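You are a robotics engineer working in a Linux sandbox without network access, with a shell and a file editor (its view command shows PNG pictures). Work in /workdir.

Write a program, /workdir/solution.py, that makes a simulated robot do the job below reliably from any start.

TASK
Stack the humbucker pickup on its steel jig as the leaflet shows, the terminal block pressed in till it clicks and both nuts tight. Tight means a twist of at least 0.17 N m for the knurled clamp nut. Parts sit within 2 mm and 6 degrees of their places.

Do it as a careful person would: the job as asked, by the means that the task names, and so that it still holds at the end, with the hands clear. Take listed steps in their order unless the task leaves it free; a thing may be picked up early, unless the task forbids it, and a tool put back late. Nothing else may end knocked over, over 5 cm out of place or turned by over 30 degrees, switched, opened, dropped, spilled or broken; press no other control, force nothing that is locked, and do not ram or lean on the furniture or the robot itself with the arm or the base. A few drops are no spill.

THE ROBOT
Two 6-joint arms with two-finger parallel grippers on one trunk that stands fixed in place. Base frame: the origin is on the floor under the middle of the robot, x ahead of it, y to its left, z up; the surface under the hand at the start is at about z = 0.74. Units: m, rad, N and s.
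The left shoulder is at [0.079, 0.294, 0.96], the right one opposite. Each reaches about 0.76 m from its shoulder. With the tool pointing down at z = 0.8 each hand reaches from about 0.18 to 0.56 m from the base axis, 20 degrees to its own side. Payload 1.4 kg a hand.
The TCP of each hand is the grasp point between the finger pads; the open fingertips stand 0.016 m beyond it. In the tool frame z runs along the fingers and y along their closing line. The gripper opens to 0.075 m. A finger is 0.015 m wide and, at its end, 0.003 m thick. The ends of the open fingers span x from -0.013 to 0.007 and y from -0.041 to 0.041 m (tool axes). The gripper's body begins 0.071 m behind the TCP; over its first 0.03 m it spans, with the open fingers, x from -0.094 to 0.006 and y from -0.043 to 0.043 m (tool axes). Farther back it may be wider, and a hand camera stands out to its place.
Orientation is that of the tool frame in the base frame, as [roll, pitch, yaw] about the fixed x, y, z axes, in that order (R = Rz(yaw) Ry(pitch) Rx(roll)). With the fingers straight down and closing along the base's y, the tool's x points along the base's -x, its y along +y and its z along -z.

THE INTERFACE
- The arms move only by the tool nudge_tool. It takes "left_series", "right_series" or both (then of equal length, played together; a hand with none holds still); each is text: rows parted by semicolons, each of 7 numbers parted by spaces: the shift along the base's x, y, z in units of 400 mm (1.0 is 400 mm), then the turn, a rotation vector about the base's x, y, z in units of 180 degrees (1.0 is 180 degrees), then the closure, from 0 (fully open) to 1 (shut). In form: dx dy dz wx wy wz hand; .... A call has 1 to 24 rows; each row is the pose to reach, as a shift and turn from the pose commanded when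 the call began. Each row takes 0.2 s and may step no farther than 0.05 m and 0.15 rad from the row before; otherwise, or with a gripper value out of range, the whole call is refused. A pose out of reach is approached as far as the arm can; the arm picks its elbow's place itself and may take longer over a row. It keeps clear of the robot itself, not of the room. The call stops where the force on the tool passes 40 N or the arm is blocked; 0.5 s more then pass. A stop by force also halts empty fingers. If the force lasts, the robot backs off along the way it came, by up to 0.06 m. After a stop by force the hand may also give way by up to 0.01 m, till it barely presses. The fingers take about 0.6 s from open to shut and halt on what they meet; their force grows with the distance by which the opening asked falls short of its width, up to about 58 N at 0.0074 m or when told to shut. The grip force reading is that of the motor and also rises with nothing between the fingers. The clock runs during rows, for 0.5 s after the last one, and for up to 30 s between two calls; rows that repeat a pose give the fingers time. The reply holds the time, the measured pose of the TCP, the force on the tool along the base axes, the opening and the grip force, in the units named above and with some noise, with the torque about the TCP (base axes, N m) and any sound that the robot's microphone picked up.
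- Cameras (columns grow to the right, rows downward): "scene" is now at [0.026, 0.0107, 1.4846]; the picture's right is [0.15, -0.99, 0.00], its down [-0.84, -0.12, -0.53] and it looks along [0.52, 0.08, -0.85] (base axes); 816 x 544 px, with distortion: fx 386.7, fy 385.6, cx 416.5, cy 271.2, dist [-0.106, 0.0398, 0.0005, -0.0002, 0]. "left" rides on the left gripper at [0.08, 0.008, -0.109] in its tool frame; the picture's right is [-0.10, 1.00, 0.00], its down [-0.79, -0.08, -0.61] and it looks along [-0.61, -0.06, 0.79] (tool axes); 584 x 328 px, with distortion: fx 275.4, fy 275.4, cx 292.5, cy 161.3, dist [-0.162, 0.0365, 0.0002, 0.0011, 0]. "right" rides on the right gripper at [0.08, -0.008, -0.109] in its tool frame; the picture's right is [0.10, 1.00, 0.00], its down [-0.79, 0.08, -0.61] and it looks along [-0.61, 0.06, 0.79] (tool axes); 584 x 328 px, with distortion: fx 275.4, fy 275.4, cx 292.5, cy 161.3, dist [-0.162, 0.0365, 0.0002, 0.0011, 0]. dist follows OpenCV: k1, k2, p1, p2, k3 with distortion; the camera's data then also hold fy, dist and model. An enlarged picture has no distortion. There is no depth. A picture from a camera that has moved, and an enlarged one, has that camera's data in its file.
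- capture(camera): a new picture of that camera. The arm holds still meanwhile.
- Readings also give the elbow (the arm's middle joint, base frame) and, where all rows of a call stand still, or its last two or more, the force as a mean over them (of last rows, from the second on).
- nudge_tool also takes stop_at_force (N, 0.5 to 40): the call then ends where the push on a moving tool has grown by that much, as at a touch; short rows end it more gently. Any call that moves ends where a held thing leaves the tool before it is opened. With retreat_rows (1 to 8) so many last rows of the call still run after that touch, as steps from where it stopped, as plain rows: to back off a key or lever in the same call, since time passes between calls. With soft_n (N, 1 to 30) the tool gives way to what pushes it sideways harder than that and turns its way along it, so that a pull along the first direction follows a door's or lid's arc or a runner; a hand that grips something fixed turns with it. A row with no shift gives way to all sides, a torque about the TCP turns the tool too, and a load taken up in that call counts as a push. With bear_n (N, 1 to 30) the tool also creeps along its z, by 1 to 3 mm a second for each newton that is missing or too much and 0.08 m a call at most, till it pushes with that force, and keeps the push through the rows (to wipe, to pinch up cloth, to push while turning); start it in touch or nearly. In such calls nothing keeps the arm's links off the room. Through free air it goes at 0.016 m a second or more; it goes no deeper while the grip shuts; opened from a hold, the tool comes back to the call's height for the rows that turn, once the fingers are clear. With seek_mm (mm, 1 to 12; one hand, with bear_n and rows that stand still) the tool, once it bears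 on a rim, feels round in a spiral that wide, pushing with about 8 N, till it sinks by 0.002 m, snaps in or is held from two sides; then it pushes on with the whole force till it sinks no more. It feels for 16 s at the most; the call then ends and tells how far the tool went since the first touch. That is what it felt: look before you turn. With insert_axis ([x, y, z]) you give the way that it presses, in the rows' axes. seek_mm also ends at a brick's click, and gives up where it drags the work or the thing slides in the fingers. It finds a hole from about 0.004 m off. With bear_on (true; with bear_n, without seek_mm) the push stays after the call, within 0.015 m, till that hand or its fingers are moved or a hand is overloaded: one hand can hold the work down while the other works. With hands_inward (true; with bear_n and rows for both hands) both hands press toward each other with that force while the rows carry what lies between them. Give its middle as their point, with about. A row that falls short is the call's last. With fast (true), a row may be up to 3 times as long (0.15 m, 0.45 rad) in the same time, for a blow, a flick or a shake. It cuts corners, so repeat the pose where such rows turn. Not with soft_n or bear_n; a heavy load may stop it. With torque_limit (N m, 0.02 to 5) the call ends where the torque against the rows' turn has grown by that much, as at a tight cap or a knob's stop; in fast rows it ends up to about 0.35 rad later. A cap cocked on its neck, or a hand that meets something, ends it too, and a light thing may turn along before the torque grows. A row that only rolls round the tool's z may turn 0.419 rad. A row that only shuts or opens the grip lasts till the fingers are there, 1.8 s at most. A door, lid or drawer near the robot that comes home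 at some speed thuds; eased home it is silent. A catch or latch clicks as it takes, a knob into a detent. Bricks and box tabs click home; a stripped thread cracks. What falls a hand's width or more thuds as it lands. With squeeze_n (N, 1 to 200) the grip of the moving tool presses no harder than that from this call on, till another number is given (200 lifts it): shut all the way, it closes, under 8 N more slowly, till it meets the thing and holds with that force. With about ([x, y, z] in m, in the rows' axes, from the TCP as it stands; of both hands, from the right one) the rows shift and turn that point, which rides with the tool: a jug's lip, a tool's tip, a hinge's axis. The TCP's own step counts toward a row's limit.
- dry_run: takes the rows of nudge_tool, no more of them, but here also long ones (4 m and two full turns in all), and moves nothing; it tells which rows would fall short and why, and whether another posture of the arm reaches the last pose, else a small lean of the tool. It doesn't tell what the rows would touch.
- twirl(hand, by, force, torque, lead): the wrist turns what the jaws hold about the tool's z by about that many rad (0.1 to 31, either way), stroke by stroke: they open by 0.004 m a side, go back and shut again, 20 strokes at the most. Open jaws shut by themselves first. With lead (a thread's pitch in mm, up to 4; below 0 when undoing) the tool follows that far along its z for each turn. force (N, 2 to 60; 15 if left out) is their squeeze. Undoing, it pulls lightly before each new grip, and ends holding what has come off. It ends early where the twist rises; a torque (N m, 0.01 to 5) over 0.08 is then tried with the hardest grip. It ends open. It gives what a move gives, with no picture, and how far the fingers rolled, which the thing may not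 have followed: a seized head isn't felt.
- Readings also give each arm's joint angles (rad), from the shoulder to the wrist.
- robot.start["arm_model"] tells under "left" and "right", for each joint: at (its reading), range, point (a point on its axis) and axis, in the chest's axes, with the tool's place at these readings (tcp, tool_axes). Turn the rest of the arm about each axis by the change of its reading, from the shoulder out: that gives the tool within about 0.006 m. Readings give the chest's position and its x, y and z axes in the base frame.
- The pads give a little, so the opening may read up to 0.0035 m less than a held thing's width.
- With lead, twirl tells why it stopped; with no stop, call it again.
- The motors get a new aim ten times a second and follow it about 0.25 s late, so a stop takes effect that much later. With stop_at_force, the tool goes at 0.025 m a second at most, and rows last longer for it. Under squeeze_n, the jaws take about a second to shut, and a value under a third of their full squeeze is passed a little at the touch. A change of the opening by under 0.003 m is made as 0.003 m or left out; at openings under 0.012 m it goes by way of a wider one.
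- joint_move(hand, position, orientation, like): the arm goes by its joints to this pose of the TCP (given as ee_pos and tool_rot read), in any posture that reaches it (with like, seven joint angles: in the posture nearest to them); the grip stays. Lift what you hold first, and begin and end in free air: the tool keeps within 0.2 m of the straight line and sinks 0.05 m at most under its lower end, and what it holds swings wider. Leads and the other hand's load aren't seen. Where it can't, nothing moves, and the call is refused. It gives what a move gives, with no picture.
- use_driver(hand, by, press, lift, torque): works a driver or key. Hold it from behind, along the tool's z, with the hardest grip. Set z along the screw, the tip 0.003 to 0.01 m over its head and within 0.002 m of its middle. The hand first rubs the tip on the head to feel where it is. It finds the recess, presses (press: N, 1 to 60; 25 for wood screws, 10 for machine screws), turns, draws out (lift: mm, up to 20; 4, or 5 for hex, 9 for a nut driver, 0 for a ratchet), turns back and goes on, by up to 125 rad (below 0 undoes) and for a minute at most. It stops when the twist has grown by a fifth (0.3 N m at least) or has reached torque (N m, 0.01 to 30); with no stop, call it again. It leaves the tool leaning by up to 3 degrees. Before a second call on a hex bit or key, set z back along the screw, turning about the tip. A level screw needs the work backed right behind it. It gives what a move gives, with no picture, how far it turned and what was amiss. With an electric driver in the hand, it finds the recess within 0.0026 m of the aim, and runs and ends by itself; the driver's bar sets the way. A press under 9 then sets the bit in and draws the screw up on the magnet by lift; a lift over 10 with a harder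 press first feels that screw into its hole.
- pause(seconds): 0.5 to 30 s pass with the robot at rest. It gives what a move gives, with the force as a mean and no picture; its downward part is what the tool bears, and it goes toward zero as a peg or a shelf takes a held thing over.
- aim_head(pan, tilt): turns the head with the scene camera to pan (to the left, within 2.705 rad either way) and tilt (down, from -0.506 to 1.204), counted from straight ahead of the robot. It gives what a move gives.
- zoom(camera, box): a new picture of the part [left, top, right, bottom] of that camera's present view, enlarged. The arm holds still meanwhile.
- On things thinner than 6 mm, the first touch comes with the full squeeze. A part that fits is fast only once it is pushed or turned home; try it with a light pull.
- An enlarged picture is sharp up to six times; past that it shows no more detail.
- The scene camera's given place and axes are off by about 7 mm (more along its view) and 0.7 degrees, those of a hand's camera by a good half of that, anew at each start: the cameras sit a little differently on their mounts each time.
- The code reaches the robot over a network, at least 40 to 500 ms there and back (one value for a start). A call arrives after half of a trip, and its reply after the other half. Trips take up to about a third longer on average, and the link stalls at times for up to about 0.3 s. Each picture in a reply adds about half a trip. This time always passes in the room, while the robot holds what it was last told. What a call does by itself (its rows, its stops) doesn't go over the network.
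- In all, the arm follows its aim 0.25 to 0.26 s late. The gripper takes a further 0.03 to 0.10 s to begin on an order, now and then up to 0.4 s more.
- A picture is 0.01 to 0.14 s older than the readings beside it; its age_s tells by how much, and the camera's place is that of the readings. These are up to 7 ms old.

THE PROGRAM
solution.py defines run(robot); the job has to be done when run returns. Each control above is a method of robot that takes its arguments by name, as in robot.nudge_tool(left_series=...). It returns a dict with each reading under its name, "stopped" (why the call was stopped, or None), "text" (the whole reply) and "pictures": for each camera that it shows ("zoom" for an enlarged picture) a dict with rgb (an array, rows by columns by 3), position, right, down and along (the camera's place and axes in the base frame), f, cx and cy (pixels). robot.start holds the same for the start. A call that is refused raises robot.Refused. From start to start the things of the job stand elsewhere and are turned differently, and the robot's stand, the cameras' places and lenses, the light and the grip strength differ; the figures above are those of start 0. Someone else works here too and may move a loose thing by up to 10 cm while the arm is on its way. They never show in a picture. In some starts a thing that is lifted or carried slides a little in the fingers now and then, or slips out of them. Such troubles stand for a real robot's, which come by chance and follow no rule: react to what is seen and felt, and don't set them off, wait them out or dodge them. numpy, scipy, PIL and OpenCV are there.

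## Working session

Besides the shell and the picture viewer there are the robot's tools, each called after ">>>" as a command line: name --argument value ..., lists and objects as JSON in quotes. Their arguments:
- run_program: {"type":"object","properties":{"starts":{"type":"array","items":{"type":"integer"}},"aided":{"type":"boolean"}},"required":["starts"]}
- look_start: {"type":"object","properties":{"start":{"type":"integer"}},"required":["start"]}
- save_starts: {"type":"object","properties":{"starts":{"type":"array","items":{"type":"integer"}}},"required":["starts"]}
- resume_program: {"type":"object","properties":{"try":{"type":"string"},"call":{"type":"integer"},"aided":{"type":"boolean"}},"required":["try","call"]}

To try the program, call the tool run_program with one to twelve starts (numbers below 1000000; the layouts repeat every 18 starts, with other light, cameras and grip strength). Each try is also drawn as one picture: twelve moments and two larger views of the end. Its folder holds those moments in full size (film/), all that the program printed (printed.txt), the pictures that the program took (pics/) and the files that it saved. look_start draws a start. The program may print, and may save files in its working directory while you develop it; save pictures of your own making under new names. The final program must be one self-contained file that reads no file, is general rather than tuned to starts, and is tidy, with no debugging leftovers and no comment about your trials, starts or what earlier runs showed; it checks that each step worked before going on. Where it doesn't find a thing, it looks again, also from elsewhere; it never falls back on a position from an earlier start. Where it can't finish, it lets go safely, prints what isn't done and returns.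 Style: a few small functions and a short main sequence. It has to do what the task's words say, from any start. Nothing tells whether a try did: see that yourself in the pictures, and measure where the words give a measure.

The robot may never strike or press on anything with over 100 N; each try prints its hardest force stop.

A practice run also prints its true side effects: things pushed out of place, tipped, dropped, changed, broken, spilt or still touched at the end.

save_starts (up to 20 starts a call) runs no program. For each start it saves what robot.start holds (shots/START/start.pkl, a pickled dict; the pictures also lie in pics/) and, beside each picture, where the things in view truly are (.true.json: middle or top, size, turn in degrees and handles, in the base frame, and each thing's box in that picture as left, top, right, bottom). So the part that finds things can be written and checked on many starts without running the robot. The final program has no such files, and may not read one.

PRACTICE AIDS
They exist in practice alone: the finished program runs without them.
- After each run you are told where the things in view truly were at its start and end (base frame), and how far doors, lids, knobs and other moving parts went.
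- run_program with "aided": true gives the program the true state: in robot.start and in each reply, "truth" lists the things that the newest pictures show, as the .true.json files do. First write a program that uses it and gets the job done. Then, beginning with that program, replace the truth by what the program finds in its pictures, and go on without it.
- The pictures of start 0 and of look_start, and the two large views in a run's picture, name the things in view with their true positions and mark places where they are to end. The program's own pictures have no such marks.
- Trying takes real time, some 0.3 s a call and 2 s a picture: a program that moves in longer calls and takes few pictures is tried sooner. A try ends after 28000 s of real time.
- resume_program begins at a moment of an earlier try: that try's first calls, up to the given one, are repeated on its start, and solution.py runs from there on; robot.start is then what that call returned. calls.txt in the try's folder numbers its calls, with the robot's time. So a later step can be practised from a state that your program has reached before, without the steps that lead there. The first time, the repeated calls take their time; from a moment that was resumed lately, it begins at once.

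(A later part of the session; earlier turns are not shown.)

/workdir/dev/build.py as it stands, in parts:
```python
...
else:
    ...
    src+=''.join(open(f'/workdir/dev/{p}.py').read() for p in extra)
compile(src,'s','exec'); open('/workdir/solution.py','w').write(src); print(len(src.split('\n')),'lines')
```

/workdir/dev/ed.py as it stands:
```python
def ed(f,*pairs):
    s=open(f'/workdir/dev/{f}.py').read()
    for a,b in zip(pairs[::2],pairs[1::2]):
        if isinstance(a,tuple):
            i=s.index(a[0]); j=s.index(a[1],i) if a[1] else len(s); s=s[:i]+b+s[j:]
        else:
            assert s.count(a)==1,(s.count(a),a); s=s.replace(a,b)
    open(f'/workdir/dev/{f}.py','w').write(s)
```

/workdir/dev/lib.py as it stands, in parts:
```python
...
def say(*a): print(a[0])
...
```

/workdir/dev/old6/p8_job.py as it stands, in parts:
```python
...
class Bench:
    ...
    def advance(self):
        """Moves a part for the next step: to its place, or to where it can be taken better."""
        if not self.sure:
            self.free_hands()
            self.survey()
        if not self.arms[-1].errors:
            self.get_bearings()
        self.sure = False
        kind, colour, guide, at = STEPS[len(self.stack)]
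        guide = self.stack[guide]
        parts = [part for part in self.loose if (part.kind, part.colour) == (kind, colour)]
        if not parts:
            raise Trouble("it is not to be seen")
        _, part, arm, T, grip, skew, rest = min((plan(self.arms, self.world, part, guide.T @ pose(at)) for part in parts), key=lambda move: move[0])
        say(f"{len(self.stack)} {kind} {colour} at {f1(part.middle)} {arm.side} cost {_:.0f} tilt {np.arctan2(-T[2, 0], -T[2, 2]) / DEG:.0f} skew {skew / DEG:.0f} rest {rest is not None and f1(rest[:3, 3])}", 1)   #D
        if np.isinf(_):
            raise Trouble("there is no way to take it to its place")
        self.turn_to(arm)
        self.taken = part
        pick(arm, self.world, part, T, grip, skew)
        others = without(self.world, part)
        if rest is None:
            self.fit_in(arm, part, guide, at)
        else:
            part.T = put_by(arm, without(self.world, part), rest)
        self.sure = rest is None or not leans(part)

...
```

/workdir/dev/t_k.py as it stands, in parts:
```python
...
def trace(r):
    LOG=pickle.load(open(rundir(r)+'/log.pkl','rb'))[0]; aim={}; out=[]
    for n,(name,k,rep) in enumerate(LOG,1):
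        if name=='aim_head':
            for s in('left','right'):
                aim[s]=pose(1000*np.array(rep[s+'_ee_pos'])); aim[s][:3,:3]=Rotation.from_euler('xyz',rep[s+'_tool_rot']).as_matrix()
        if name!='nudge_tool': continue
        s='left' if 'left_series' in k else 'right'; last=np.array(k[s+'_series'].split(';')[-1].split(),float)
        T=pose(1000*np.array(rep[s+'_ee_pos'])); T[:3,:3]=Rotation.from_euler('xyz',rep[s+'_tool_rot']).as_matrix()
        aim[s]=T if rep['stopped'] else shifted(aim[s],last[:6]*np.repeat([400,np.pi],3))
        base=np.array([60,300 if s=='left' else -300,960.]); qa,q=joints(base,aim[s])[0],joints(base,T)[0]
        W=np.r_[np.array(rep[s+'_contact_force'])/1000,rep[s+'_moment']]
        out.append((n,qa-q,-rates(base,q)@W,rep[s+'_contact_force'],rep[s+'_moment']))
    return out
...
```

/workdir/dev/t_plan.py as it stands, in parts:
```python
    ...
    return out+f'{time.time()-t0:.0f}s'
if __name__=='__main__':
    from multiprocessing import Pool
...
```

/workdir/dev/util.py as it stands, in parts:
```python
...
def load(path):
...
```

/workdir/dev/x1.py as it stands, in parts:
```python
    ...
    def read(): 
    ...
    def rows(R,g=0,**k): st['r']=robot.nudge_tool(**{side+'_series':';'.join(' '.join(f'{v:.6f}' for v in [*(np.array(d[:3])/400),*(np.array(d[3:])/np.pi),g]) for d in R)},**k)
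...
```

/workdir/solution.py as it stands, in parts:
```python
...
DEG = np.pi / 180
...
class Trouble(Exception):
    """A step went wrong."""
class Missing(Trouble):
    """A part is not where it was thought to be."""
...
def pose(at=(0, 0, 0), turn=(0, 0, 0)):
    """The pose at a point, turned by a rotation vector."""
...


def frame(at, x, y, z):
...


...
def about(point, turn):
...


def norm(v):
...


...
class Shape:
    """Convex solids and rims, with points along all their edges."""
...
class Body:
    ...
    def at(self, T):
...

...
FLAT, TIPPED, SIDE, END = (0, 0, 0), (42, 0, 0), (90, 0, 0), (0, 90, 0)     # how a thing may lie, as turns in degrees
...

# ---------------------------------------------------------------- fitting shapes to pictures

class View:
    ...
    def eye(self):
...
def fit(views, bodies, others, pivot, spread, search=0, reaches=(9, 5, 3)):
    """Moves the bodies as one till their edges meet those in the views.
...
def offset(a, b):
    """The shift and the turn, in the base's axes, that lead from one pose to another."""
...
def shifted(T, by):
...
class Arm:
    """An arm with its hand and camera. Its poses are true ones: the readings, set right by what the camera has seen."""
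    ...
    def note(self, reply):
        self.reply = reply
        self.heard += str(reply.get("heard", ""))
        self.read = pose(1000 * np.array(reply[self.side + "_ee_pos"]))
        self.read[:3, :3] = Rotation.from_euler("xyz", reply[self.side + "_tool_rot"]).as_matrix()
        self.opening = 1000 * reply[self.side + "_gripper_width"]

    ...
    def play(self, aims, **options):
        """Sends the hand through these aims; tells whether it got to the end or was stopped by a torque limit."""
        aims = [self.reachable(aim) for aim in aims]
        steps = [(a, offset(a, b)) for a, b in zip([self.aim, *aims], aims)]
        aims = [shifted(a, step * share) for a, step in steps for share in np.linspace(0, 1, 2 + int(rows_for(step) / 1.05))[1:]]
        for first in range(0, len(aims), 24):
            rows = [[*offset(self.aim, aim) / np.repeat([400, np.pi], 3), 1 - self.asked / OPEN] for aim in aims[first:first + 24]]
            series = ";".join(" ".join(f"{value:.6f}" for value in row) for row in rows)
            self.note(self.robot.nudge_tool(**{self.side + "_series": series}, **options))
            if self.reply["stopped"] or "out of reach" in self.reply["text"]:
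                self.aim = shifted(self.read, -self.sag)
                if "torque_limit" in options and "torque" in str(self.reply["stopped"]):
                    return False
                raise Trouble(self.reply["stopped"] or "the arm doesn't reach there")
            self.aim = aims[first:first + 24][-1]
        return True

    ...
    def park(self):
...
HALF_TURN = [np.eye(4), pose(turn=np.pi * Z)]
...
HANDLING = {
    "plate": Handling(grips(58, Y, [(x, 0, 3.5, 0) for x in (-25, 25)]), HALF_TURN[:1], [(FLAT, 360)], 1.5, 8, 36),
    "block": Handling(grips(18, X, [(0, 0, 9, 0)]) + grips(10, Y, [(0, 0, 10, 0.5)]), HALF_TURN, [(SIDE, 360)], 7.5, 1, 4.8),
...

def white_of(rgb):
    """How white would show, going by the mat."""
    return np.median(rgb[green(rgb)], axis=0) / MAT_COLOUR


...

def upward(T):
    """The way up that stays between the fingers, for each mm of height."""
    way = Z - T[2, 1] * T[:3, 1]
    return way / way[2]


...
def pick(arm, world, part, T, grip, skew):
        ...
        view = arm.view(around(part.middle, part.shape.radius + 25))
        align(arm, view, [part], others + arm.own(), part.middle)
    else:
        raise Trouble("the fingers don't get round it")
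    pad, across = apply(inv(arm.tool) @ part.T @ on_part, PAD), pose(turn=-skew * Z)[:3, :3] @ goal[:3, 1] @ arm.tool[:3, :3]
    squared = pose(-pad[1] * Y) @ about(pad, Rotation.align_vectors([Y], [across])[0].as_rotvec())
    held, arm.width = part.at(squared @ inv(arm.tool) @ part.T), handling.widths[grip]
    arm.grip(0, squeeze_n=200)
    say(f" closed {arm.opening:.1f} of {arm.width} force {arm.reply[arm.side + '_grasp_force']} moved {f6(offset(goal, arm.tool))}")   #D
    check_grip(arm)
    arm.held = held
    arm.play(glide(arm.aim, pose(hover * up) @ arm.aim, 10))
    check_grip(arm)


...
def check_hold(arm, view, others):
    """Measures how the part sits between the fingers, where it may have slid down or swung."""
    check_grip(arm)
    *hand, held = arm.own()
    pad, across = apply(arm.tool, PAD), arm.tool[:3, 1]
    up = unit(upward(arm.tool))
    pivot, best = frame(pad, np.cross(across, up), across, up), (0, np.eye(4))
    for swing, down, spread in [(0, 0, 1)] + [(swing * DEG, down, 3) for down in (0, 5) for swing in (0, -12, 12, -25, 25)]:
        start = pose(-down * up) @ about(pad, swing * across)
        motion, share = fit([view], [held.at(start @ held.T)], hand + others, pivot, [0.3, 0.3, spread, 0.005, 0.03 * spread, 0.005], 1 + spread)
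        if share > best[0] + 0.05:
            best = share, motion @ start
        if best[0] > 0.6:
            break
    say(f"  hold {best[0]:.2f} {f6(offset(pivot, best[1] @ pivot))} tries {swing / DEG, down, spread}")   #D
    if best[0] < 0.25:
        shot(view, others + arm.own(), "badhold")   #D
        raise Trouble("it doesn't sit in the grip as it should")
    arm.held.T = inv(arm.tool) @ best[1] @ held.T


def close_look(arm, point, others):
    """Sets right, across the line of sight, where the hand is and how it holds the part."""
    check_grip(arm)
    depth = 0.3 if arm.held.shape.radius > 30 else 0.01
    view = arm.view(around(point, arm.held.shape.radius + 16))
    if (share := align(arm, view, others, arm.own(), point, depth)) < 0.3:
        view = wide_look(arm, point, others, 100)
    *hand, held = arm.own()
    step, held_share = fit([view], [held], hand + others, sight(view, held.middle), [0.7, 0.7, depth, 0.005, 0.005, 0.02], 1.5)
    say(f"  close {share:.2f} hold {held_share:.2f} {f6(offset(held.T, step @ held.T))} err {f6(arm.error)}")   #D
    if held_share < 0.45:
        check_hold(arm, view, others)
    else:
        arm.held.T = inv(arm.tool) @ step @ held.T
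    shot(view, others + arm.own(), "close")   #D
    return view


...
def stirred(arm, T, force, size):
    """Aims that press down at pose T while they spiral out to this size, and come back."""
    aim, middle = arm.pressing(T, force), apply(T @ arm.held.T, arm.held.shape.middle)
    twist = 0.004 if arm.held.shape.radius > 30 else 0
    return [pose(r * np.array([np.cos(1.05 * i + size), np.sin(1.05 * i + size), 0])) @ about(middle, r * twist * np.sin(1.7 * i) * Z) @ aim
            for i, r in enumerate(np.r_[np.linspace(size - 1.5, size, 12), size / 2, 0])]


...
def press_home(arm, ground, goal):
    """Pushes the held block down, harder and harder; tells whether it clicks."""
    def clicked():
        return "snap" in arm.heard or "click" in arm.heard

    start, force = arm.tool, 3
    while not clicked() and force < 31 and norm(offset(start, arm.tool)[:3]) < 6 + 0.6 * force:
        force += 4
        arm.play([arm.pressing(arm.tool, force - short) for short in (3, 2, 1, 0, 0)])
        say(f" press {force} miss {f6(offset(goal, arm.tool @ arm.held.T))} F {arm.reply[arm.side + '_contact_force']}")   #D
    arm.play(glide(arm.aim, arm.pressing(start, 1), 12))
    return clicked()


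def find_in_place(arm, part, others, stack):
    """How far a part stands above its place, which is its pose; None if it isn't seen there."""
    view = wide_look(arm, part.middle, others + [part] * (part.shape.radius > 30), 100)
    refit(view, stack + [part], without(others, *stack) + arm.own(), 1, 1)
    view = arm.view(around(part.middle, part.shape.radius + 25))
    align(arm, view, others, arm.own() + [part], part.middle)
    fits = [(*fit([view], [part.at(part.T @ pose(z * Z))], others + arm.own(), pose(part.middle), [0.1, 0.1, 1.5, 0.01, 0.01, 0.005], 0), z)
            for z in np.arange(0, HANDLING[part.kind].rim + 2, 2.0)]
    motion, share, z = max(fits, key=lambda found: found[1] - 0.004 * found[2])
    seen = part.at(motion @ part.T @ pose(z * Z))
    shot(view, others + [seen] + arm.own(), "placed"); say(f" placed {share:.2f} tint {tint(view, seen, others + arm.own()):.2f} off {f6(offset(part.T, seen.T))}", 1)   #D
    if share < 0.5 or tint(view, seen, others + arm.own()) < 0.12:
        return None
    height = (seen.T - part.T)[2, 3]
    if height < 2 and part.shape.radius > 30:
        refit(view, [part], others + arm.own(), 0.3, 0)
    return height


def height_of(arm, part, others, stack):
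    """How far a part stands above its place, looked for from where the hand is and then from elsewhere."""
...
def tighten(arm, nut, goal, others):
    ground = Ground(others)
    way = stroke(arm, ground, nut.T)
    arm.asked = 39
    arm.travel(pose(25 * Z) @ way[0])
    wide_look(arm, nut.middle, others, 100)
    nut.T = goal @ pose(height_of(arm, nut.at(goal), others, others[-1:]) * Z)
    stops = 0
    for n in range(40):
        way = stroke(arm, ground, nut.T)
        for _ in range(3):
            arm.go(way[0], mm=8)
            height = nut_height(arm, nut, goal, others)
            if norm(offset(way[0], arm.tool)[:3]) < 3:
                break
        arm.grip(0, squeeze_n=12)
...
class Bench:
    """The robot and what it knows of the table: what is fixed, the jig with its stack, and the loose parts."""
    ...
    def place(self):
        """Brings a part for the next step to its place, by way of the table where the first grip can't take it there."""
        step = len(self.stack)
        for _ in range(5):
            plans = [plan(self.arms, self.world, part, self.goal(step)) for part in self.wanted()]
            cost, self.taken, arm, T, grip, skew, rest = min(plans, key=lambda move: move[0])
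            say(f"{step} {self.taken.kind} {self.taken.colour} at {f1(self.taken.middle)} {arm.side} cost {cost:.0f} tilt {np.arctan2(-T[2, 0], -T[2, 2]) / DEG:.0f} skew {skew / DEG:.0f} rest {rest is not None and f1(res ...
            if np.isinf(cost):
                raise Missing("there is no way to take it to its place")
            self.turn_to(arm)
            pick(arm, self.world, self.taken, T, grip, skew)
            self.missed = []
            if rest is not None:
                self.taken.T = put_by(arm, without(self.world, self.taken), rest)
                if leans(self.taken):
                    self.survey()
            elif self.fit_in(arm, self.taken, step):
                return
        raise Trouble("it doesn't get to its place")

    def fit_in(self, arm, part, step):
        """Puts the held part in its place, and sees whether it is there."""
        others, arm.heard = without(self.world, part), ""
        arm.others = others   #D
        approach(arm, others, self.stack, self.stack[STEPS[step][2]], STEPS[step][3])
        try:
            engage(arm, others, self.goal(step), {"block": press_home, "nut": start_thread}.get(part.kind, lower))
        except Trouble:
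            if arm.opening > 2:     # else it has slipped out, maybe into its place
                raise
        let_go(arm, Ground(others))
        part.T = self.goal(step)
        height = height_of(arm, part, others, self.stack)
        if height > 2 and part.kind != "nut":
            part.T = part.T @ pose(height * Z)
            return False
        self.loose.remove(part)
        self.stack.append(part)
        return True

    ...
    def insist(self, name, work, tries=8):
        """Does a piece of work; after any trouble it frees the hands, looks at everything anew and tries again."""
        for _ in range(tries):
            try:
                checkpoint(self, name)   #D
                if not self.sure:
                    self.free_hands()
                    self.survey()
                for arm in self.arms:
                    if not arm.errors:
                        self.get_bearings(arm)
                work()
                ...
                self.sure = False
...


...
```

```bash
cd /workdir/dev; export OMP_NUM_THREADS=1 OPENBLAS_NUM_THREADS=1; python - <<'E'
from ed import ed
ed('p5_plan','for x in (-25, 25)]), HALF_TURN[:1], [(FLAT, 360)], 1.5,','for x in (-33, 33)]), HALF_TURN[:1], [(FLAT, 360)], 4.6,')
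ed('p7_hand',
 ('    for swing, down, spread in [(0, 0, 1)]','    say(f"  hold'),'''    swings = (0, -4, 4, -8, 8, -13, 13, -19, 19, -26, 26)[::1 if is_long(held) else 2 - 1]
    for swing, down, spread in [(0, 0, 1)] + [(swing * DEG, down, 3) for down in (0, 5) for swing in swings]:
        motion = pose(-down * up) @ about(pad, swing * across)
        for search in (1 + spread, 0):
            step, share = fit([view], [held.at(motion @ held.T)], hand + others, pivot,
                              np.r_[0.3, 0.3, 1, 0.005, 0.03, 0.005] * [1, 1, spread, 1, spread, 1] * (1 + is_long(held)), search)
            motion = step @ motion
        if share > best[0] + 0.05:
            best = share, motion
        if best[0] > (0.75 if is_long(held) else 0.6):
            break
''',
 '''    swings = (0, -4, 4, -8, 8, -13, 13, -19, 19, -26, 26)[::1 if is_long(held) else 2 - 1]
''','''    swings = (0, -5, 5, -10, 10, -16, 16, -24, 24) if is_long(held) else (0, -12, 12, -25, 25)
''',
 'depth = 0.3 if arm.held.shape.radius > 30 else 0.01','depth = 0.3 if is_long(arm.held) else 0.01',
 'if held_share < 0.45:','if held_share < (0.65 if is_long(held) else 0.45):',
 'twist = 0.004 if arm.held.shape.radius > 30 else 0','twist = 0.004 if is_long(arm.held) else 0',
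 'if height < 2 and part.shape.radius > 30:','if height < 2 and is_long(part):',
 'def upward(','def is_long(part):\n    return bool(part.shape.radius > 30)\n\n\ndef upward(')
ed('p9_job','raise Missing("there is no way','raise Trouble("there is no way',
 '''        if height > 2 and part.kind != "nut":
            part.T = part.T @ pose(height * Z)
            return False
''','''        if height > 2:
            part.T = part.T @ pose(height * Z)
            if part.kind != "nut":
                return False
''')
ed('p8_nut','''    nut.T = goal @ pose(height_of(arm, nut.at(goal), others, others[-1:]) * Z)
''','')
E
cat > smoke.py <<'E'
# runs solution.py against a kinematic fake with all vision stubbed: catches plain programming errors
import sys,pickle,numpy as np,cv2
from lib import rundir
src=open('/workdir/solution.py').read(); G={'__name__':'s'}; exec(compile(src,'solution.py','exec'),G); globals().update({k:v for k,v in G.items() if not k.startswith('__')})
start=pickle.load(open('/workdir/shots/0/start.pkl','rb')); layout=sys.argv[1]; rng=np.random.default_rng(int(sys.argv[2]) if sys.argv[2:] else 0); flaky=float(sys.argv[3]) if sys.argv[3:] else 0
class Refused(Exception): pass
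class R:
    Refused=Refused; start=start
    def __init__(s):
        s.T={a:pose(1000*np.array(start[a+'_ee_pos']))@frame((0,0,0),*Rotation.from_euler('xyz',start[a+'_tool_rot']).as_matrix().T) for a in('left','right')}; s.w={'left':75,'right':75}; s.t=0; s.n=0
    def reply(s,**k):
        r={'stopped':None,'text':'','t':s.t,'heard':'snap'*(s.n%40==0),**k}; s.n+=1
        for a,T in s.T.items(): r.update({a+'_ee_pos':T[:3,3]/1000,a+'_tool_rot':Rotation.from_matrix(T[:3,:3]).as_euler('xyz'),a+'_gripper_width':s.w[a]/1000,a+'_grasp_force':0,a+'_contact_force':[0,0,0],a+'_moment':[0,0,0]})
        return r
    def nudge_tool(s,**k):
        a='left' if 'left_series' in k else 'right'; rows=np.array([r.split() for r in k[a+'_series'].split(';')],float); assert len(rows)<=24
        P=[s.T[a]]+[shifted(s.T[a],r[:6]*np.repeat([400,np.pi],3)) for r in rows]
        for p,q in zip(P,P[1:]): d=offset(p,q); assert norm(d[:3])<50 and norm(d[3:])<.15,d
        s.T[a]=P[-1]; s.t+=.2*len(rows)+.8; arm=[x for x in B[0].arms if x.side==a][0]; s.w[a]=max(75*(1-rows[-1,6]),arm.width*(rows[-1,6]==1))
        if 'torque_limit' in k and rng.random()<.3: return s.reply(stopped='the torque has grown')
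        return s.reply()
    def aim_head(s,**k): return s.reply()
    def pause(s,**k): return s.reply()
    def capture(s,camera): return s.reply(pictures=start['pictures'])
    def zoom(s,camera,box): p=start['pictures'][camera]; return s.reply(pictures={'zoom':p})
B=[]; init=Bench.__init__
def i2(s,r): B.append(s); init(s,r)
Bench.__init__=i2
def survey(s):
    for a in s.arms: a.park()
    W=[Body(k,T,Shape(c,step=20)) if k=='leaflet' else Body(k,T,colour=c) for k,T,c in pickle.load(open(f'/workdir/dev/worlds/w{layout}.pkl','rb'))]
    s.fixed=W[:5]; s.stack=s.stack or W[5:6]; s.loose=s.loose or W[6:]
Bench.survey=survey
G['fit']=lambda *a,**k:(np.eye(4),0.9 if rng.random()>flaky else 0.2); G['tint']=lambda *a:.9; G['white_of']=lambda r:215; G['save']=lambda:0; Arm.calibrate=lambda s:0
G['checkpoint']=lambda *a:0
look=Arm.look
def l2(s,*a):
    v=look(s,*a); s.sag*=0; return v
Arm.look=l2
G['run'](R())
E
ls ../shots | head -3; python build.py; timeout 500 python smoke.py 0 2>&1 | cut -c1-160 | tail -30
```

```text
0
1
10
1704 lines
522  placed 0.90 tint 0.90 off [0.0 0.0 0.0][-0.0 -0.0 0.0]
522 14 sleeve  at [592.0 88.3 761.0] left cost 3 tilt 25 skew 0 rest False t1211
546  placed 0.90 tint 0.90 off [0.0 0.0 0.0][-0.0 -0.0 0.0]
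561   ! [] snap
567  placed 0.90 tint 0.90 off [0.0 0.0 0.0][-0.0 -0.0 0.0]
567 16 nut  at [554.0 209.4 756.9] left cost 1 tilt 15 skew 0 rest False t1314
586  thread 17 miss [-10.5 8.4 -14.3][1.4 2.2 114.6] F [0, 0, 0] M [0, 0, 0]
588  thread 33 miss [-10.8 7.9 -14.3][1.5 1.5 -107.4] F [0, 0, 0] M [0, 0, 0]
589  seen [-10.8 7.9 -14.3][1.5 1.5 -107.4]
590  pull [3.6 -2.4 11.3][-0.8 -1.1 0.0]
591  seen [-6.8 5.2 -3.1][2.0 0.0 -107.4]
592  back [-1.9 1.3 -5.6][0.4 0.6 -0.0]
596  placed 0.90 tint 0.90 off [0.0 0.0 0.0][-0.0 -0.0 0.0]
601   ! [] snap
604   ! the torque has grown 
604  stroke 0 of 25 h 0.00 w 24.8 24.8 turned -172 pad [-2.2 1.7 4.1] M [0, 0, 0] [0, 0, 0] F [0, 0, 0]
627 17 nut  at [612.1 209.5 756.9] left cost 2 tilt 23 skew 0 rest False t1438
641   ! [] snap
646  thread 19 miss [-15.0 6.5 -9.5][0.8 2.7 129.0] F [0, 0, 0] M [0, 0, 0]
648  thread 26 miss [-12.8 7.1 -9.4][1.9 2.7 -42.9] F [0, 0, 0] M [0, 0, 0]
649  seen [-12.8 7.1 -9.4][1.9 2.7 -42.9]
650  pull [3.6 -2.3 8.7][-0.7 -0.9 0.1]
651  seen [-8.9 4.6 -0.7][1.6 1.5 -42.9]
652  back [-1.9 1.2 -4.3][0.3 0.5 -0.0]
656  placed 0.90 tint 0.90 off [0.0 0.0 0.0][-0.0 -0.0 0.0]
664  stroke 0 of 25 h 0.00 w 24.8 24.8 turned -172 pad [-2.6 1.2 5.4] M [0, 0, 0] [0, 0, 0] F [0, 0, 0]
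671  stroke 1 of 25 h 0.00 w 24.8 24.8 turned -172 pad [-2.6 1.2 5.4] M [0, 0, 0] [0, 0, 0] F [0, 0, 0]
678   ! the torque has grown 
678  stroke 2 of 25 h 0.00 w 24.8 24.8 turned -172 pad [-2.6 1.2 5.4] M [0, 0, 0] [0, 0, 0] F [0, 0, 0]
681   ! [] snap
```

>>> run_program --starts '[0,5,9,7]'

```text
start 0: the program crashed; ended at 2200 s after 831 calls; force stops 2, the hardest at 60 N; side effects: bp cover is still touched; picture: runs/023_start0/film.png
truly, at the start (base frame, m): potting jig middle [0.475, 0.05, 0.776], turned -90.0 degrees; pickup base plate middle [0.426, 0.27, 0.768], turned -90.0 degrees; pickup coil middle [0.604, 0.295, 0.759], turned -3.0 degrees; pole piece middle [0.495, 0.189, 0.762], turned 76.0 degrees; pole piece middle [0.405, 0.042, 0.762], turned -178.0 degrees; pole piece middle [0.497, -0.184, 0.762], turned -171.0 degrees; pole piece middle [0.514, -0.275, 0.751], turned 46.0 degrees; pickup coil middle [0.525, 0.29, 0.759], turned -93.0 degrees; pole piece middle [0.405, -0.011, 0.762], turned 153.0 degrees; pole piece middle [0.407, -0.068, 0.762], turned -48.0 degrees; pole piece middle [0.383, -0.16, 0.745], turned 91.0 degrees; pole piece middle [0.501, -0.075, 0.762], turned 122.0 degrees; pickup cover middle [0.555, -0.16, 0.761], turned -93.0 degrees; clamp sleeve middle [0.64, 0.158, 0.761], turned -34.0 degrees; clamp sleeve middle [0.59, 0.086, 0.761], turned -22.0 degrees; knurled clamp nut middle [0.552, 0.207, 0.757], turned 102.0 degrees
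truly, at the end (base frame, m): potting jig middle [0.476, 0.049, 0.776], turned -90.0 degrees; pickup base plate middle [0.467, 0.049, 0.773], turned -90.0 degrees; pickup coil middle [0.463, 0.048, 0.776], turned -90.0 degrees; pole piece middle [0.463, 0.077, 0.779], turned 57.0 degrees; pole piece middle [0.462, 0.058, 0.779], turned 134.0 degrees; pole piece middle [0.462, 0.039, 0.779], turned -171.0 degrees; pole piece middle [0.462, 0.02, 0.779], turned 57.0 degrees; pickup coil middle [0.489, 0.048, 0.776], turned 90.0 degrees; pole piece middle [0.489, 0.077, 0.779], turned -158.0 degrees; pole piece middle [0.489, 0.058, 0.779], turned 142.0 degrees; pole piece middle [0.496, 0.017, 0.789], turned 6.0 degrees; pole piece middle [0.489, 0.039, 0.779], turned 65.0 degrees; pickup cover middle [0.477, 0.05, 0.785], turned -90.0 degrees; clamp sleeve middle [0.641, 0.158, 0.761], turned -34.0 degrees; clamp sleeve middle [0.591, 0.086, 0.761], turned -22.0 degrees; knurled clamp nut middle [0.553, 0.207, 0.757], turned 102.0 degrees
om after the stop); the commanded pose is now the measured one 
438 TROUBLE pole: stopped in row 3 (left hand): the force on the tool passed its limit at 40 N (the readings are from after the stop); the commanded pose is now the measured one t1060
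454 stack 0.80 t1091
454 survey co0.94 nu0.92 nu0.91 sl0.81 sl0.53 pos0.73 t1091
480  placed 0.79 tint 1.00 off [0.0 0.0 0.6][0.0 0.7 -0.0]
480 13 cover  at [558.5 -156.8 760.8] right cost 6 tilt 15 skew 0 rest False t1156
560 TROUBLE cover: it doesn't go in t1413
576 stack 0.79 t1444
576 survey co0.95 nu0.93 nu0.91 sl0.80 sl0.54 t1444
576 13 cover  at [306.3 -63.5 749.8] left cost 7 tilt 5 skew 0 rest False t1444
654 TROUBLE cover: it doesn't go in t1687
669 stack 0.80 t1717
669 survey co0.83 nu0.92 nu0.91 sl0.81 sl0.55 t1717
669 13 cover  at [307.6 105.9 749.8] left cost 6 tilt 15 skew 0 rest False t1717
746 TROUBLE cover: it doesn't go in t1967
762 stack 0.79 t1998
762 survey co0.93 nu0.92 nu0.92 sl0.83 sl0.55 t1998
762 13 cover  at [307.8 53.9 749.8] left cost 8 tilt 30 skew 0 rest False t1998
831 TROUBLE cover: it doesn't go in t2200
Traceback (most recent call last):
  File "solution.py", line 1630, in insist
    work()
    ~~~~^^
  File "solution.py", line 1572, in place
    elif self.fit_in(arm, self.taken, step):
         ~~~~~~~~~~~^^^^^^^^^^^^^^^^^^^^^^^
  File "solution.py", line 1582, in fit_in
    engage(arm, others, self.goal(step), {"block": press_home, "nut": start_thread}.get(part.kind, lower))
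    ~~~~~~^^^^^^^^^^^^^^^^^^^^^^^^^^^^^^^^^^^^^^^^^^^^^^^^^^^^^^^^^^^^^^^^^^^^^^^^^^^^^^^^^^^^^^^^^^^^^^^^
  File "solution.py", line 1304, in engage
    raise Trouble("it doesn't go in")
<run_path>.Trouble: it doesn't go in

During handling of the above exception, another exception occurred:

Traceback (most recent call last):
  File "solution.py", line 1652, in run
    if not bench.insist(kind, bench.place) or kind == "nut" and not bench.insist("tighten", bench.screw_down):
           ~~~~~~~~~~~~^^^^^^^^^^^^^^^^^^^
  File "solution.py", line 1632, in insist
    say(f"TROUBLE {name}: {trouble}", 1); self.count = getattr(self, "count", 0) + 1; assert self.count < 7   #D
                                                                                             ^^^^^^^^^^^^^^
AssertionError

start 5: the program ran to its end; ended at 2083 s after 829 calls; force stops 1, the hardest at 40 N; side effects: none; picture: runs/023_start5/film.png
truly, at the start (base frame, m): potting jig middle [0.475, 0.15, 0.776], turned -90.0 degrees; pickup base plate middle [0.426, 0.37, 0.768], turned -90.0 degrees; pickup coil middle [0.657, 0.418, 0.757], turned -166.0 degrees; pole piece middle [0.492, -0.148, 0.762], turned 107.0 degrees; pole piece middle [0.45, 0.032, 0.762], turned -93.0 degrees; pole piece middle [0.558, -0.182, 0.745], turned 180.0 degrees; pole piece middle [0.39, 0.078, 0.751], turned -126.0 degrees; pickup coil middle [0.525, 0.39, 0.759], turned -93.0 degrees; pole piece middle [0.632, -0.113, 0.762], turned 43.0 degrees; pole piece middle [0.39, -0.051, 0.751], turned -18.0 degrees; pole piece middle [0.557, -0.143, 0.762], turned 110.0 degrees; pole piece middle [0.533, -0.14, 0.762], turned -175.0 degrees; pickup cover middle [0.569, -0.049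, 0.761], turned -172.0 degrees; clamp sleeve middle [0.63, 0.06, 0.761], turned -21.0 degrees; clamp sleeve middle [0.574, 0.292, 0.761], turned -63.0 degrees; knurled clamp nut middle [0.535, 0.28, 0.757], turned -21.0 degrees
truly, at the end (base frame, m): potting jig middle [0.475, 0.15, 0.776], turned -90.0 degrees; pickup base plate middle [0.465, 0.151, 0.773], turned -90.0 degrees; pickup coil middle [0.462, 0.151, 0.776], turned 90.0 degrees; pole piece middle [0.462, 0.142, 0.779], turned 91.0 degrees; pole piece middle [0.462, 0.161, 0.779], turned 179.0 degrees; pole piece middle [0.462, 0.123, 0.779], turned -40.0 degrees; pole piece middle [0.462, 0.179, 0.779], turned -155.0 degrees; pickup coil middle [0.488, 0.15, 0.776], turned 90.0 degrees; pole piece middle [0.488, 0.122, 0.779], turned 77.0 degrees; pole piece middle [0.488, 0.179, 0.779], turned -14.0 degrees; pole piece middle [0.488, 0.141, 0.779], turned 10.0 degrees; pole piece middle [0.488, 0.16, 0.779], turned 156.0 degrees; pickup cover middle [0.474, 0.151, 0.778], turned -90.0 degrees; clamp sleeve middle [0.474, 0.085, 0.781], turned 93.0 degrees; clamp sleeve middle [0.474, 0.217, 0.781], turned 7.0 degrees; knurled clamp nut middle [0.475, 0.216, 0.797], turned -42.0 degrees
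stop); the commanded pose is now the measured one 
513 TROUBLE sleeve: stopped in row 3 (left hand): the force on the tool passed its limit at 40 N (the readings are from after the stop); the commanded pose is now the measured one t1274
529 stack 0.76 t1303
529 survey nu0.91 nu0.89 sl0.63 t1303
551  placed 0.92 tint 0.91 off [-0.2 0.0 1.1][-0.2 -0.3 0.0]
551 16 nut  at [550.3 278.1 756.9] left cost 1 tilt 10 skew 0 rest False t1365
569  thread 16 miss [-0.0 2.0 5.3][0.4 -1.0 103.6] F [3.4, 1.0, 0.9] M [-0.02, 0.04, -0.72]
571  thread 33 miss [-5.3 2.1 3.5][-0.6 1.2 -113.8] F [-4.7, 0.6, 0.8] M [-0.05, -0.14, 0.06]
572  seen [-1.5 -1.4 3.9][-0.5 0.9 -113.8]
573  pull [0.2 -1.0 1.2][0.0 -0.2 0.1]
574  seen [-1.3 -1.2 4.3][-0.2 0.6 -113.7]
575  back [0.0 -0.9 0.2][0.3 0.0 -0.0]
579  placed 0.91 tint 1.00 off [0.1 -0.2 4.9][0.9 0.1 -0.0]
587  stroke 0 of 25 h 4.48 w 24.1 24.1 turned -171 pad [-4.9 -1.5 10.4] M [-0.06, -0.07, -0.04] [0.04, -0.05, 0.07] F [-2.1, 0.0, 1.8]
594  stroke 1 of 25 h 4.08 w 23.5 22.7 turned -172 pad [-4.9 -3.0 9.3] M [-0.01, 0.07, -0.05] [0.03, -0.06, 0.03] F [-3.1, -0.6, 0.8]
601  stroke 2 of 25 h 3.52 w 23.5 23.2 turned -172 pad [-4.9 -1.9 8.6] M [-0.03, -0.03, 0.05] [0.01, -0.11, 0.06] F [-4.8, -0.4, 0.2]
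664   ! stopped in row 13 (left hand): the torque grew by the amount asked; the commanded pose is now the measured one 
664  stroke 11 of 25 h 0.06 w 23.2 23.0 turned -83 pad [0.6 -3.2 11.6] M [0.04, 0.05, -0.02] [-0.04, 0.07, -0.02] F [0.2, 0.7, -0.3]
686 17 nut  at [578.7 117.7 756.9] left cost 1 tilt 15 skew 0 rest False t1713
708  thread 12 miss [0.3 11.2 3.1][2.6 -1.9 77.1] F [-4.9, 4.2, 2.5] M [-0.07, -0.25, -0.29]
709   ! stopped in row 8 (left hand): the held thing left the tool; the commanded pose is now the measured one 
713  placed 0.95 tint 0.98 off [0.3 -0.2 4.1][0.4 -0.4 -0.0]
719  stroke 0 of 25 h 4.26 w 24.1 24.1 turned -172 pad [-4.6 -1.1 9.4] M [-0.01, -0.03, 0.06] [-0.02, -0.07, 0.08] F [-5.1, 1.4, 1.1]
726  stroke 1 of 25 h 4.38 w 24.1 24.1 turned -172 pad [-4.3 -0.4 9.9] M [-0.02, -0.02, 0.0] [-0.01, 0.01, 0.03] F [1.2, -1.9, 2.2]
733  stroke 2 of 25 h 3.81 w 23.8 22.4 turned -172 pad [-4.8 -3.1 10.0] M [0.02, -0.02, -0.01] [-0.05, 0.01, 0.0] F [2.8, -1.7, 0.8]
803   ! stopped in row 16 (left hand): the torque grew by the amount asked; the commanded pose is now the measured one 
803  stroke 12 of 25 h 0.15 w 23.2 22.7 turned -109 pad [-0.6 -4.3 10.0] M [-0.02, 0.01, -0.05] [0.04, 0.07, -0.08] F [2.6, 0.2, 1.9]

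start 9: the program ran to its end; ended at 1772 s after 736 calls; force stops 0; side effects: none; picture: runs/023_start9/film.png
truly, at the start (base frame, m): potting jig middle [0.475, 0.05, 0.776], turned -90.0 degrees; pickup base plate middle [0.426, 0.27, 0.768], turned -90.0 degrees; pickup coil middle [0.633, 0.349, 0.759], turned -10.0 degrees; pole piece middle [0.625, -0.188, 0.762], turned -143.0 degrees; pole piece middle [0.401, 0.028, 0.762], turned 12.0 degrees; pole piece middle [0.435, -0.282, 0.745], turned -178.0 degrees; pole piece middle [0.383, -0.136, 0.745], turned 89.0 degrees; pickup coil middle [0.513, 0.3, 0.759], turned -95.0 degrees; pole piece middle [0.491, 0.164, 0.762], turned -73.0 degrees; pole piece middle [0.498, -0.201, 0.762], turned 97.0 degrees; pole piece middle [0.533, -0.257, 0.762], turned 103.0 degrees; pole piece middle [0.409, -0.061, 0.762], turned -120.0 degrees; pickup cover middle [0.555, -0.16, 0.761], turned -93.0 degrees; clamp sleeve middle [0.593, 0.263, 0.761], turned -9.0 degrees; clamp sleeve middle [0.616, 0.211, 0.761], turned 122.0 degrees; knurled clamp nut middle [0.533, 0.189, 0.757], turned 29.0 degrees
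truly, at the end (base frame, m): potting jig middle [0.475, 0.05, 0.776], turned -90.0 degrees; pickup base plate middle [0.465, 0.05, 0.773], turned -90.0 degrees; pickup coil middle [0.461, 0.049, 0.776], turned -90.0 degrees; pole piece middle [0.461, 0.059, 0.779], turned -67.0 degrees; pole piece middle [0.461, 0.078, 0.779], turned -91.0 degrees; pole piece middle [0.461, 0.04, 0.779], turned 90.0 degrees; pole piece middle [0.461, 0.02, 0.779], turned -36.0 degrees; pickup coil middle [0.487, 0.05, 0.776], turned 90.0 degrees; pole piece middle [0.487, 0.078, 0.779], turned -74.0 degrees; pole piece middle [0.487, 0.021, 0.779], turned 57.0 degrees; pole piece middle [0.487, 0.04, 0.779], turned 174.0 degrees; pole piece middle [0.487, 0.059, 0.779], turned 67.0 degrees; pickup cover middle [0.474, 0.049, 0.778], turned -90.0 degrees; clamp sleeve middle [0.475, 0.117, 0.781], turned 60.0 degrees; clamp sleeve middle [0.474, -0.015, 0.781], turned 56.0 degrees; knurled clamp nut middle [0.475, 0.116, 0.797], turned 18.0 degrees
0.1 -0.1 -0.2]
367 14 sleeve  at [596.7 267.7 761.0] left cost 2 tilt 15 skew 0 rest False t873
394  placed 0.91 tint 0.97 off [-0.4 0.2 1.1][-0.3 -0.7 0.0]
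415  placed 0.91 tint 0.98 off [-0.1 -0.2 -0.3][-1.2 -0.4 0.0]
415 16 nut  at [537.0 193.7 756.9] left cost 1 tilt 10 skew 0 rest False t995
437  thread 16 miss [2.4 1.6 9.0][0.3 -0.9 107.7] F [-2.6, 0.5, 1.0] M [0.0, -0.08, -0.02]
439  thread 33 miss [-4.7 2.2 3.7][-1.6 0.7 -113.9] F [-3.7, 2.6, 0.6] M [-0.01, -0.03, 0.1]
440  seen [-1.3 -1.0 3.4][-0.7 0.6 -113.9]
441  pull [0.1 0.3 0.8][-0.0 -0.2 0.0]
442  seen [-0.9 -0.7 4.1][0.1 0.4 -113.9]
443  back [0.2 -0.3 0.2][-0.3 -0.4 0.1]
447  placed 0.94 tint 0.97 off [-0.1 0.0 3.5][0.3 -0.4 -0.0]
455  stroke 0 of 25 h 5.21 w 22.9 22.9 turned -172 pad [-4.0 -0.5 7.2] M [-0.06, -0.07, 0.03] [-0.01, -0.01, 0.01] F [-4.4, 3.0, 1.4]
462  stroke 1 of 25 h 4.85 w 23.6 23.2 turned -171 pad [-3.2 0.3 10.3] M [-0.03, -0.03, -0.06] [0.04, -0.08, 0.05] F [-2.7, 1.8, 1.4]
469  stroke 2 of 25 h 4.55 w 23.9 23.9 turned -172 pad [-3.8 -0.7 10.0] M [-0.01, -0.02, -0.03] [-0.01, -0.03, -0.02] F [-3.0, 1.7, 1.8]
546   ! stopped in row 5 (left hand): the torque grew by the amount asked; the commanded pose is now the measured one 
546  stroke 13 of 25 h 0.79 w 23.9 23.6 turned -24 pad [3.1 2.3 8.6] M [-0.03, -0.03, -0.04] [0.02, -0.01, 0.06] F [-1.7, 0.6, 0.4]
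568 17 nut  at [594.4 -42.1 756.9] right cost 3 tilt 25 skew 0 rest False t1363
603  thread 6 miss [-1.1 -1.1 1.2][-0.5 0.4 35.1] F [-5.1, -3.3, -0.4] M [0.03, -0.01, -0.22]
605  thread 27 miss [-5.3 1.1 3.2][-2.1 1.1 -142.2] F [2.5, 2.2, 1.6] M [0.06, -0.06, 0.04]
606  seen [-0.8 2.5 6.3][-2.6 1.5 -142.2]
607  pull [1.0 -1.4 0.9][0.0 0.0 0.0]
608  seen [-0.3 2.2 5.8][-2.7 1.6 -142.2]
609  back [-0.1 0.5 -1.3][0.1 0.1 0.1]
613  placed 0.99 tint 0.84 off [0.4 0.2 4.1][-0.6 0.1 0.0]
623  stroke 0 of 25 h 4.17 w 24.2 24.2 turned -171 pad [-3.0 -0.9 11.6] M [0.03, -0.01, 0.01] [0.04, -0.03, 0.03] F [-1.1, -1.3, -0.2]
630  stroke 1 of 25 h 3.88 w 24.2 22.6 turned -171 pad [-2.1 -2.1 8.6] M [0.0, -0.01, -0.01] [0.04, -0.02, 0.07] F [1.7, 0.1, 0.7]
637  stroke 2 of 25 h 3.60 w 23.2 22.9 turned -171 pad [-3.4 -0.4 8.9] M [-0.03, 0.02, 0.02] [0.08, 0.06, 0.05] F [-4.6, -3.6, 1.4]
709   ! stopped in row 13 (right hand): the torque grew by the amount asked; the commanded pose is now the measured one 
709  stroke 12 of 25 h 0.02 w 24.2 23.6 turned -78 pad [0.9 1.1 8.6] M [0.03, 0.02, -0.01] [0.03, -0.01, -0.03] F [-2.2, -1.7, 0.0]

start 7: the program ran to its end; ended at 2506 s after 939 calls; force stops 0; side effects: none; picture: runs/023_start7/film.png
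truly, at the start (base frame, m): potting jig middle [0.475, 0.05, 0.776], turned -90.0 degrees; pickup base plate middle [0.426, 0.27, 0.768], turned -90.0 degrees; pickup coil middle [0.668, 0.358, 0.752], turned -90.0 degrees; pole piece middle [0.383, -0.149, 0.745], turned 93.0 degrees; pole piece middle [0.503, 0.166, 0.762], turned 86.0 degrees; pole piece middle [0.372, 0.025, 0.745], turned 90.0 degrees; pole piece middle [0.492, -0.137, 0.762], turned 134.0 degrees; pickup coil middle [0.491, 0.384, 0.754], turned 174.0 degrees; pole piece middle [0.381, 0.154, 0.745], turned 90.0 degrees; pole piece middle [0.62, -0.214, 0.762], turned -136.0 degrees; pole piece middle [0.493, -0.278, 0.751], turned 165.0 degrees; pole piece middle [0.404, 0.051, 0.762], turned -106.0 degrees; pickup cover middle [0.585, -0.113, 0.761], turned -77.0 degrees; clamp sleeve middle [0.624, 0.082, 0.761], turned -138.0 degrees; clamp sleeve middle [0.589, 0.089, 0.761], turned 148.0 degrees; knurled clamp nut middle [0.59, 0.01, 0.757], turned -90.0 degrees
truly, at the end (base frame, m): potting jig middle [0.475, 0.05, 0.776], turned -90.0 degrees; pickup base plate middle [0.465, 0.051, 0.773], turned -90.0 degrees; pickup coil middle [0.461, 0.05, 0.776], turned 90.0 degrees; pole piece middle [0.461, 0.021, 0.779], turned 0.0 degrees; pole piece middle [0.461, 0.079, 0.779], turned -102.0 degrees; pole piece middle [0.461, 0.041, 0.779], turned 103.0 degrees; pole piece middle [0.461, 0.06, 0.779], turned 139.0 degrees; pickup coil middle [0.487, 0.05, 0.776], turned 90.0 degrees; pole piece middle [0.488, 0.021, 0.779], turned 14.0 degrees; pole piece middle [0.487, 0.041, 0.779], turned -55.0 degrees; pole piece middle [0.487, 0.06, 0.779], turned 170.0 degrees; pole piece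 middle [0.487, 0.079, 0.779], turned -94.0 degrees; pickup cover middle [0.474, 0.049, 0.778], turned -90.0 degrees; clamp sleeve middle [0.474, -0.015, 0.781], turned 140.0 degrees; clamp sleeve middle [0.475, 0.117, 0.781], turned -124.0 degrees; knurled clamp nut middle [0.474, -0.016, 0.797], turned -167.0 degrees
][-0.5 -0.1 0.0]
594 14 sleeve  at [602.0 88.1 761.0] left cost 3 tilt 25 skew 0 rest False t1576
618  placed 0.82 tint 0.96 off [-0.3 0.2 0.4][-0.0 -1.1 0.0]
641  placed 0.89 tint 0.91 off [-0.2 -0.0 0.1][-1.0 -0.5 0.0]
641 16 nut  at [565.3 194.1 756.9] left cost 1 tilt 13 skew 0 rest False t1698
659  thread 16 miss [-2.3 2.4 3.9][2.1 -0.5 103.5] F [1.5, 0.6, 2.4] M [-0.04, -0.03, -0.71]
661  thread 33 miss [-2.8 0.5 2.7][-1.4 -0.1 -114.1] F [-1.9, 0.9, 4.0] M [0.04, -0.01, 0.06]
662  seen [-1.9 -0.8 3.0][-0.9 -0.2 -114.1]
663  pull [0.0 -0.8 1.1][-0.2 0.2 -0.0]
664  seen [-1.7 -0.6 3.3][-0.8 -0.3 -114.1]
665  back [-0.7 -0.2 -0.1][-0.3 0.4 0.0]
669  placed 0.88 tint 0.94 off [-0.2 0.1 4.1][0.1 -0.4 -0.0]
677  stroke 0 of 25 h 4.59 w 24.0 23.2 turned -172 pad [-0.4 -2.0 7.7] M [-0.03, -0.11, 0.01] [0.0, -0.05, 0.09] F [3.5, -2.8, 0.5]
684  stroke 1 of 25 h 4.38 w 23.2 22.7 turned -172 pad [-0.6 -1.4 10.2] M [0.02, -0.09, 0.0] [-0.01, -0.11, 0.07] F [-4.8, 0.6, -0.1]
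691  stroke 2 of 25 h 3.89 w 23.5 23.2 turned -172 pad [-0.9 -2.1 9.3] M [-0.08, -0.12, 0.0] [0.0, 0.02, 0.05] F [1.4, -0.7, 0.9]
754   ! stopped in row 16 (left hand): the torque grew by the amount asked; the commanded pose is now the measured one 
754  stroke 11 of 25 h 0.52 w 23.5 24.0 turned -98 pad [0.8 -1.1 11.2] M [-0.06, -0.07, 0.02] [-0.08, 0.07, 0.03] F [0.4, 0.3, 1.8]
776 17 nut  at [603.3 9.2 756.9] left cost 3 tilt 30 skew 0 rest False t2059
807  thread 21 miss [1.1 5.1 2.6][1.9 1.3 140.9] F [-3.4, 4.5, 1.1] M [-0.09, -0.13, -0.59]
809  thread 25 miss [-0.4 1.3 3.7][-0.1 0.1 -21.2] F [-8.1, 1.9, 2.6] M [0.04, -0.07, 0.02]
810  seen [0.2 0.0 4.8][-0.2 0.2 -21.2]
811  pull [-0.5 -2.0 1.5][-0.3 -0.3 -0.2]
812  seen [-0.6 -0.5 4.4][-0.6 0.1 -21.4]
813  back [-0.5 0.2 -1.2][-0.0 0.0 -0.3]
817  placed 0.88 tint 0.60 off [-0.1 0.0 4.4][0.1 -0.4 -0.0]
825  stroke 0 of 24 h 4.29 w 24.0 24.0 turned -165 pad [0.7 -0.7 9.6] M [0.02, 0.03, -0.02] [0.01, 0.02, 0.04] F [5.2, -4.7, -0.5]
831  stroke 1 of 24 h 4.17 w 24.0 22.7 turned -165 pad [-1.4 -2.2 8.2] M [-0.04, -0.09, -0.04] [0.05, 0.0, 0.06] F [3.5, -5.0, -0.1]
841  stroke 2 of 24 h 3.65 w 24.3 24.3 turned -164 pad [-0.2 -0.3 6.6] M [-0.06, -0.08, 0.03] [0.0, -0.08, 0.01] F [3.9, -3.0, 0.0]
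912   ! stopped in row 15 (left hand): the torque grew by the amount asked; the commanded pose is now the measured one 
912  stroke 12 of 24 h 0.17 w 24.0 23.2 turned -97 pad [2.4 -1.3 12.6] M [-0.03, -0.01, 0.0] [0.03, -0.01, 0.04] F [1.4, -1.3, 1.3]
```

```bash
cd /workdir/dev
for s in 5 9 7; do echo "start $s"; grep " twist " ../runs/023_start$s/said.txt | awk '{gsub(/[\[\],]/,""); printf "%s/%s:%s%s ", $3,$5,$9,$14; if ($3=="12.9") print ""}'; grep " stroke " ../runs/023_start$s/said.txt | awk '{printf "%s ", $7}'; echo; done; grep -E "TROUBLE|  ! " ../runs/023_start[579]/said.txt | grep -v "torque grew" | cut -c13-200
```

```text
start 5
0.9/-0.1:0.13 1.7/-0.4:0.11 2.6/-1.3:0.13 3.4/-2.0:0.11 4.3/-2.9:0.12 5.2/-3.3:0.22 6.0/-4.3:0.17 6.9/-5.1:0.15 7.7/-6.3:0.19 8.6/-7.1:0.17 9.5/-7.8:0.19 10.3/-8.8:0.13 11.2/-9.8:0.16 12.0/-10.2:0.2 12.9/-11.2:0.17 
0.9/-0.1:0.01 1.7/-0.7:0.11 2.6/-1.5:0.15 3.4/-2.1:0.13 4.3/-3.2:0.16 5.2/-3.5:0.15 6.0/-4.4:0.14 6.9/-5.6:0.15 7.7/-6.3:0.16 8.6/-6.9:0.17 9.5/-8.0:0.19 10.3/-8.5:0.17 11.2/-9.4:0.21 12.0/-10.3:0.19 12.9/-11.0:0.2 
4.48 4.08 3.52 3.23 2.87 2.48 2.02 1.78 1.23 0.86 0.46 0.06 4.26 4.38 3.81 3.42 3.04 2.58 2.36 2.15 1.53 1.10 0.81 0.38 0.15 
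start 9
0.9/-0.0:-0.01 1.7/-0.4:0.15 2.6/-1.1:0.15 3.4/-1.7:0.12 4.3/-2.5:0.14 5.2/-3.4:0.18 6.0/-4.4:0.16 6.9/-5.3:0.13 7.7/-6.1:0.18 8.6/-6.9:0.16 9.5/-7.8:0.15 10.3/-8.8:0.18 11.2/-9.9:0.18 12.0/-10.7:0.11 12.9/-11.7:0.14 
0.9/-0.0:0.04 1.7/-0.2:0.14 2.6/-1.1:0.12 3.4/-1.8:0.12 4.3/-2.7:0.15 5.2/-3.6:0.16 6.0/-4.1:0.15 6.9/-5.0:0.18 7.7/-5.9:0.2 8.6/-6.8:0.17 9.5/-7.7:0.2 10.3/-8.4:0.22 11.2/-9.1:0.18 12.0/-10.1:0.22 12.9/-11.0:0.2 
5.21 4.85 4.55 4.12 3.78 3.36 3.08 2.80 2.41 2.04 1.66 1.27 0.93 0.79 4.17 3.88 3.60 3.27 2.90 2.44 2.07 2.03 1.34 0.89 0.54 -0.47 0.02 
start 7
0.9/-0.2:0.05 1.7/-0.7:0.12 2.6/-1.5:0.12 3.4/-2.3:0.07 4.3/-3.3:0.09 5.2/-4.1:0.09 6.0/-4.7:0.15 6.9/-5.6:0.13 7.7/-6.6:0.18 8.6/-7.2:0.08 9.5/-8.0:0.11 10.3/-8.8:0.08 11.2/-9.7:0.12 12.0/-10.5:0.16 12.9/-11.4:0.14 
0.9/-1.0:-0.02 1.7/-2.1:-0.08 2.6/-2.9:-0.04 3.4/-3.6:-0.03 4.3/-4.1:-0.01 5.2/-4.3:-0.01 6.0/-5.0:0.05 6.9/-5.6:0.12 7.7/-6.5:0.11 8.6/-7.4:0.15 9.5/-8.1:0.16 10.3/-8.7:0.15 11.2/-9.8:0.16 12.0/-10.9:0.19 12.9/-11.5:0.16 
4.59 4.38 3.89 3.54 3.12 2.87 2.61 2.10 1.69 1.37 0.91 0.52 4.29 4.17 3.65 3.20 2.99 2.75 2.40 1.93 1.64 1.12 0.78 0.83 0.17 
start5/said.txt:55 TROUBLE block: it is not where it was
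start5/said.txt:110   ! ['heard: snap'] snap
start5/said.txt:314 TROUBLE pole: the hand doesn't get over the place
start5/said.txt:424 TROUBLE cover: the hand doesn't get over the place
start5/said.txt:513   ! stopped in row 3 (left hand): the force on the tool passed its limit at 40 N (the readings are from after the stop); the commanded pose is now the measured one 
start5/said.txt:513 TROUBLE sleeve: stopped in row 3 (left hand): the force on the tool passed its limit at 40 N (the readings are from after the stop); the commanded pose is now the measu
start5/said.txt:709   ! stopped in row 8 (left hand): the held thing left the tool; the commanded pose is now the measured one 
start7/said.txt:99   ! ['heard: snap'] snap
start7/said.txt:245   ! stopped in row 1 (left hand): the held thing left the tool; the commanded pose is now the measured one 
start7/said.txt:245 TROUBLE pole: stopped in row 1 (left hand): the held thing left the tool; the commanded pose is now the measured one
start7/said.txt:535 TROUBLE cover: it doesn't go in
start7/said.txt:537   ! ["left hand out of reach, approached as far as the arm can: row 16 (row 16: the arm would meet the robot's body; short by 0.004 m and 0.052 rad)"] 
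start7/said.txt:537 TROUBLE cover: the arm doesn't reach there
start7/said.txt:563   ! stopped in row 6 (left hand): the held thing left the tool; the commanded pose is now the measured one 
start7/said.txt:563 TROUBLE cover: stopped in row 6 (left hand): the held thing left the tool; the commanded pose is now the measured one
start9/said.txt:99   ! ['heard: snap'] snap
```

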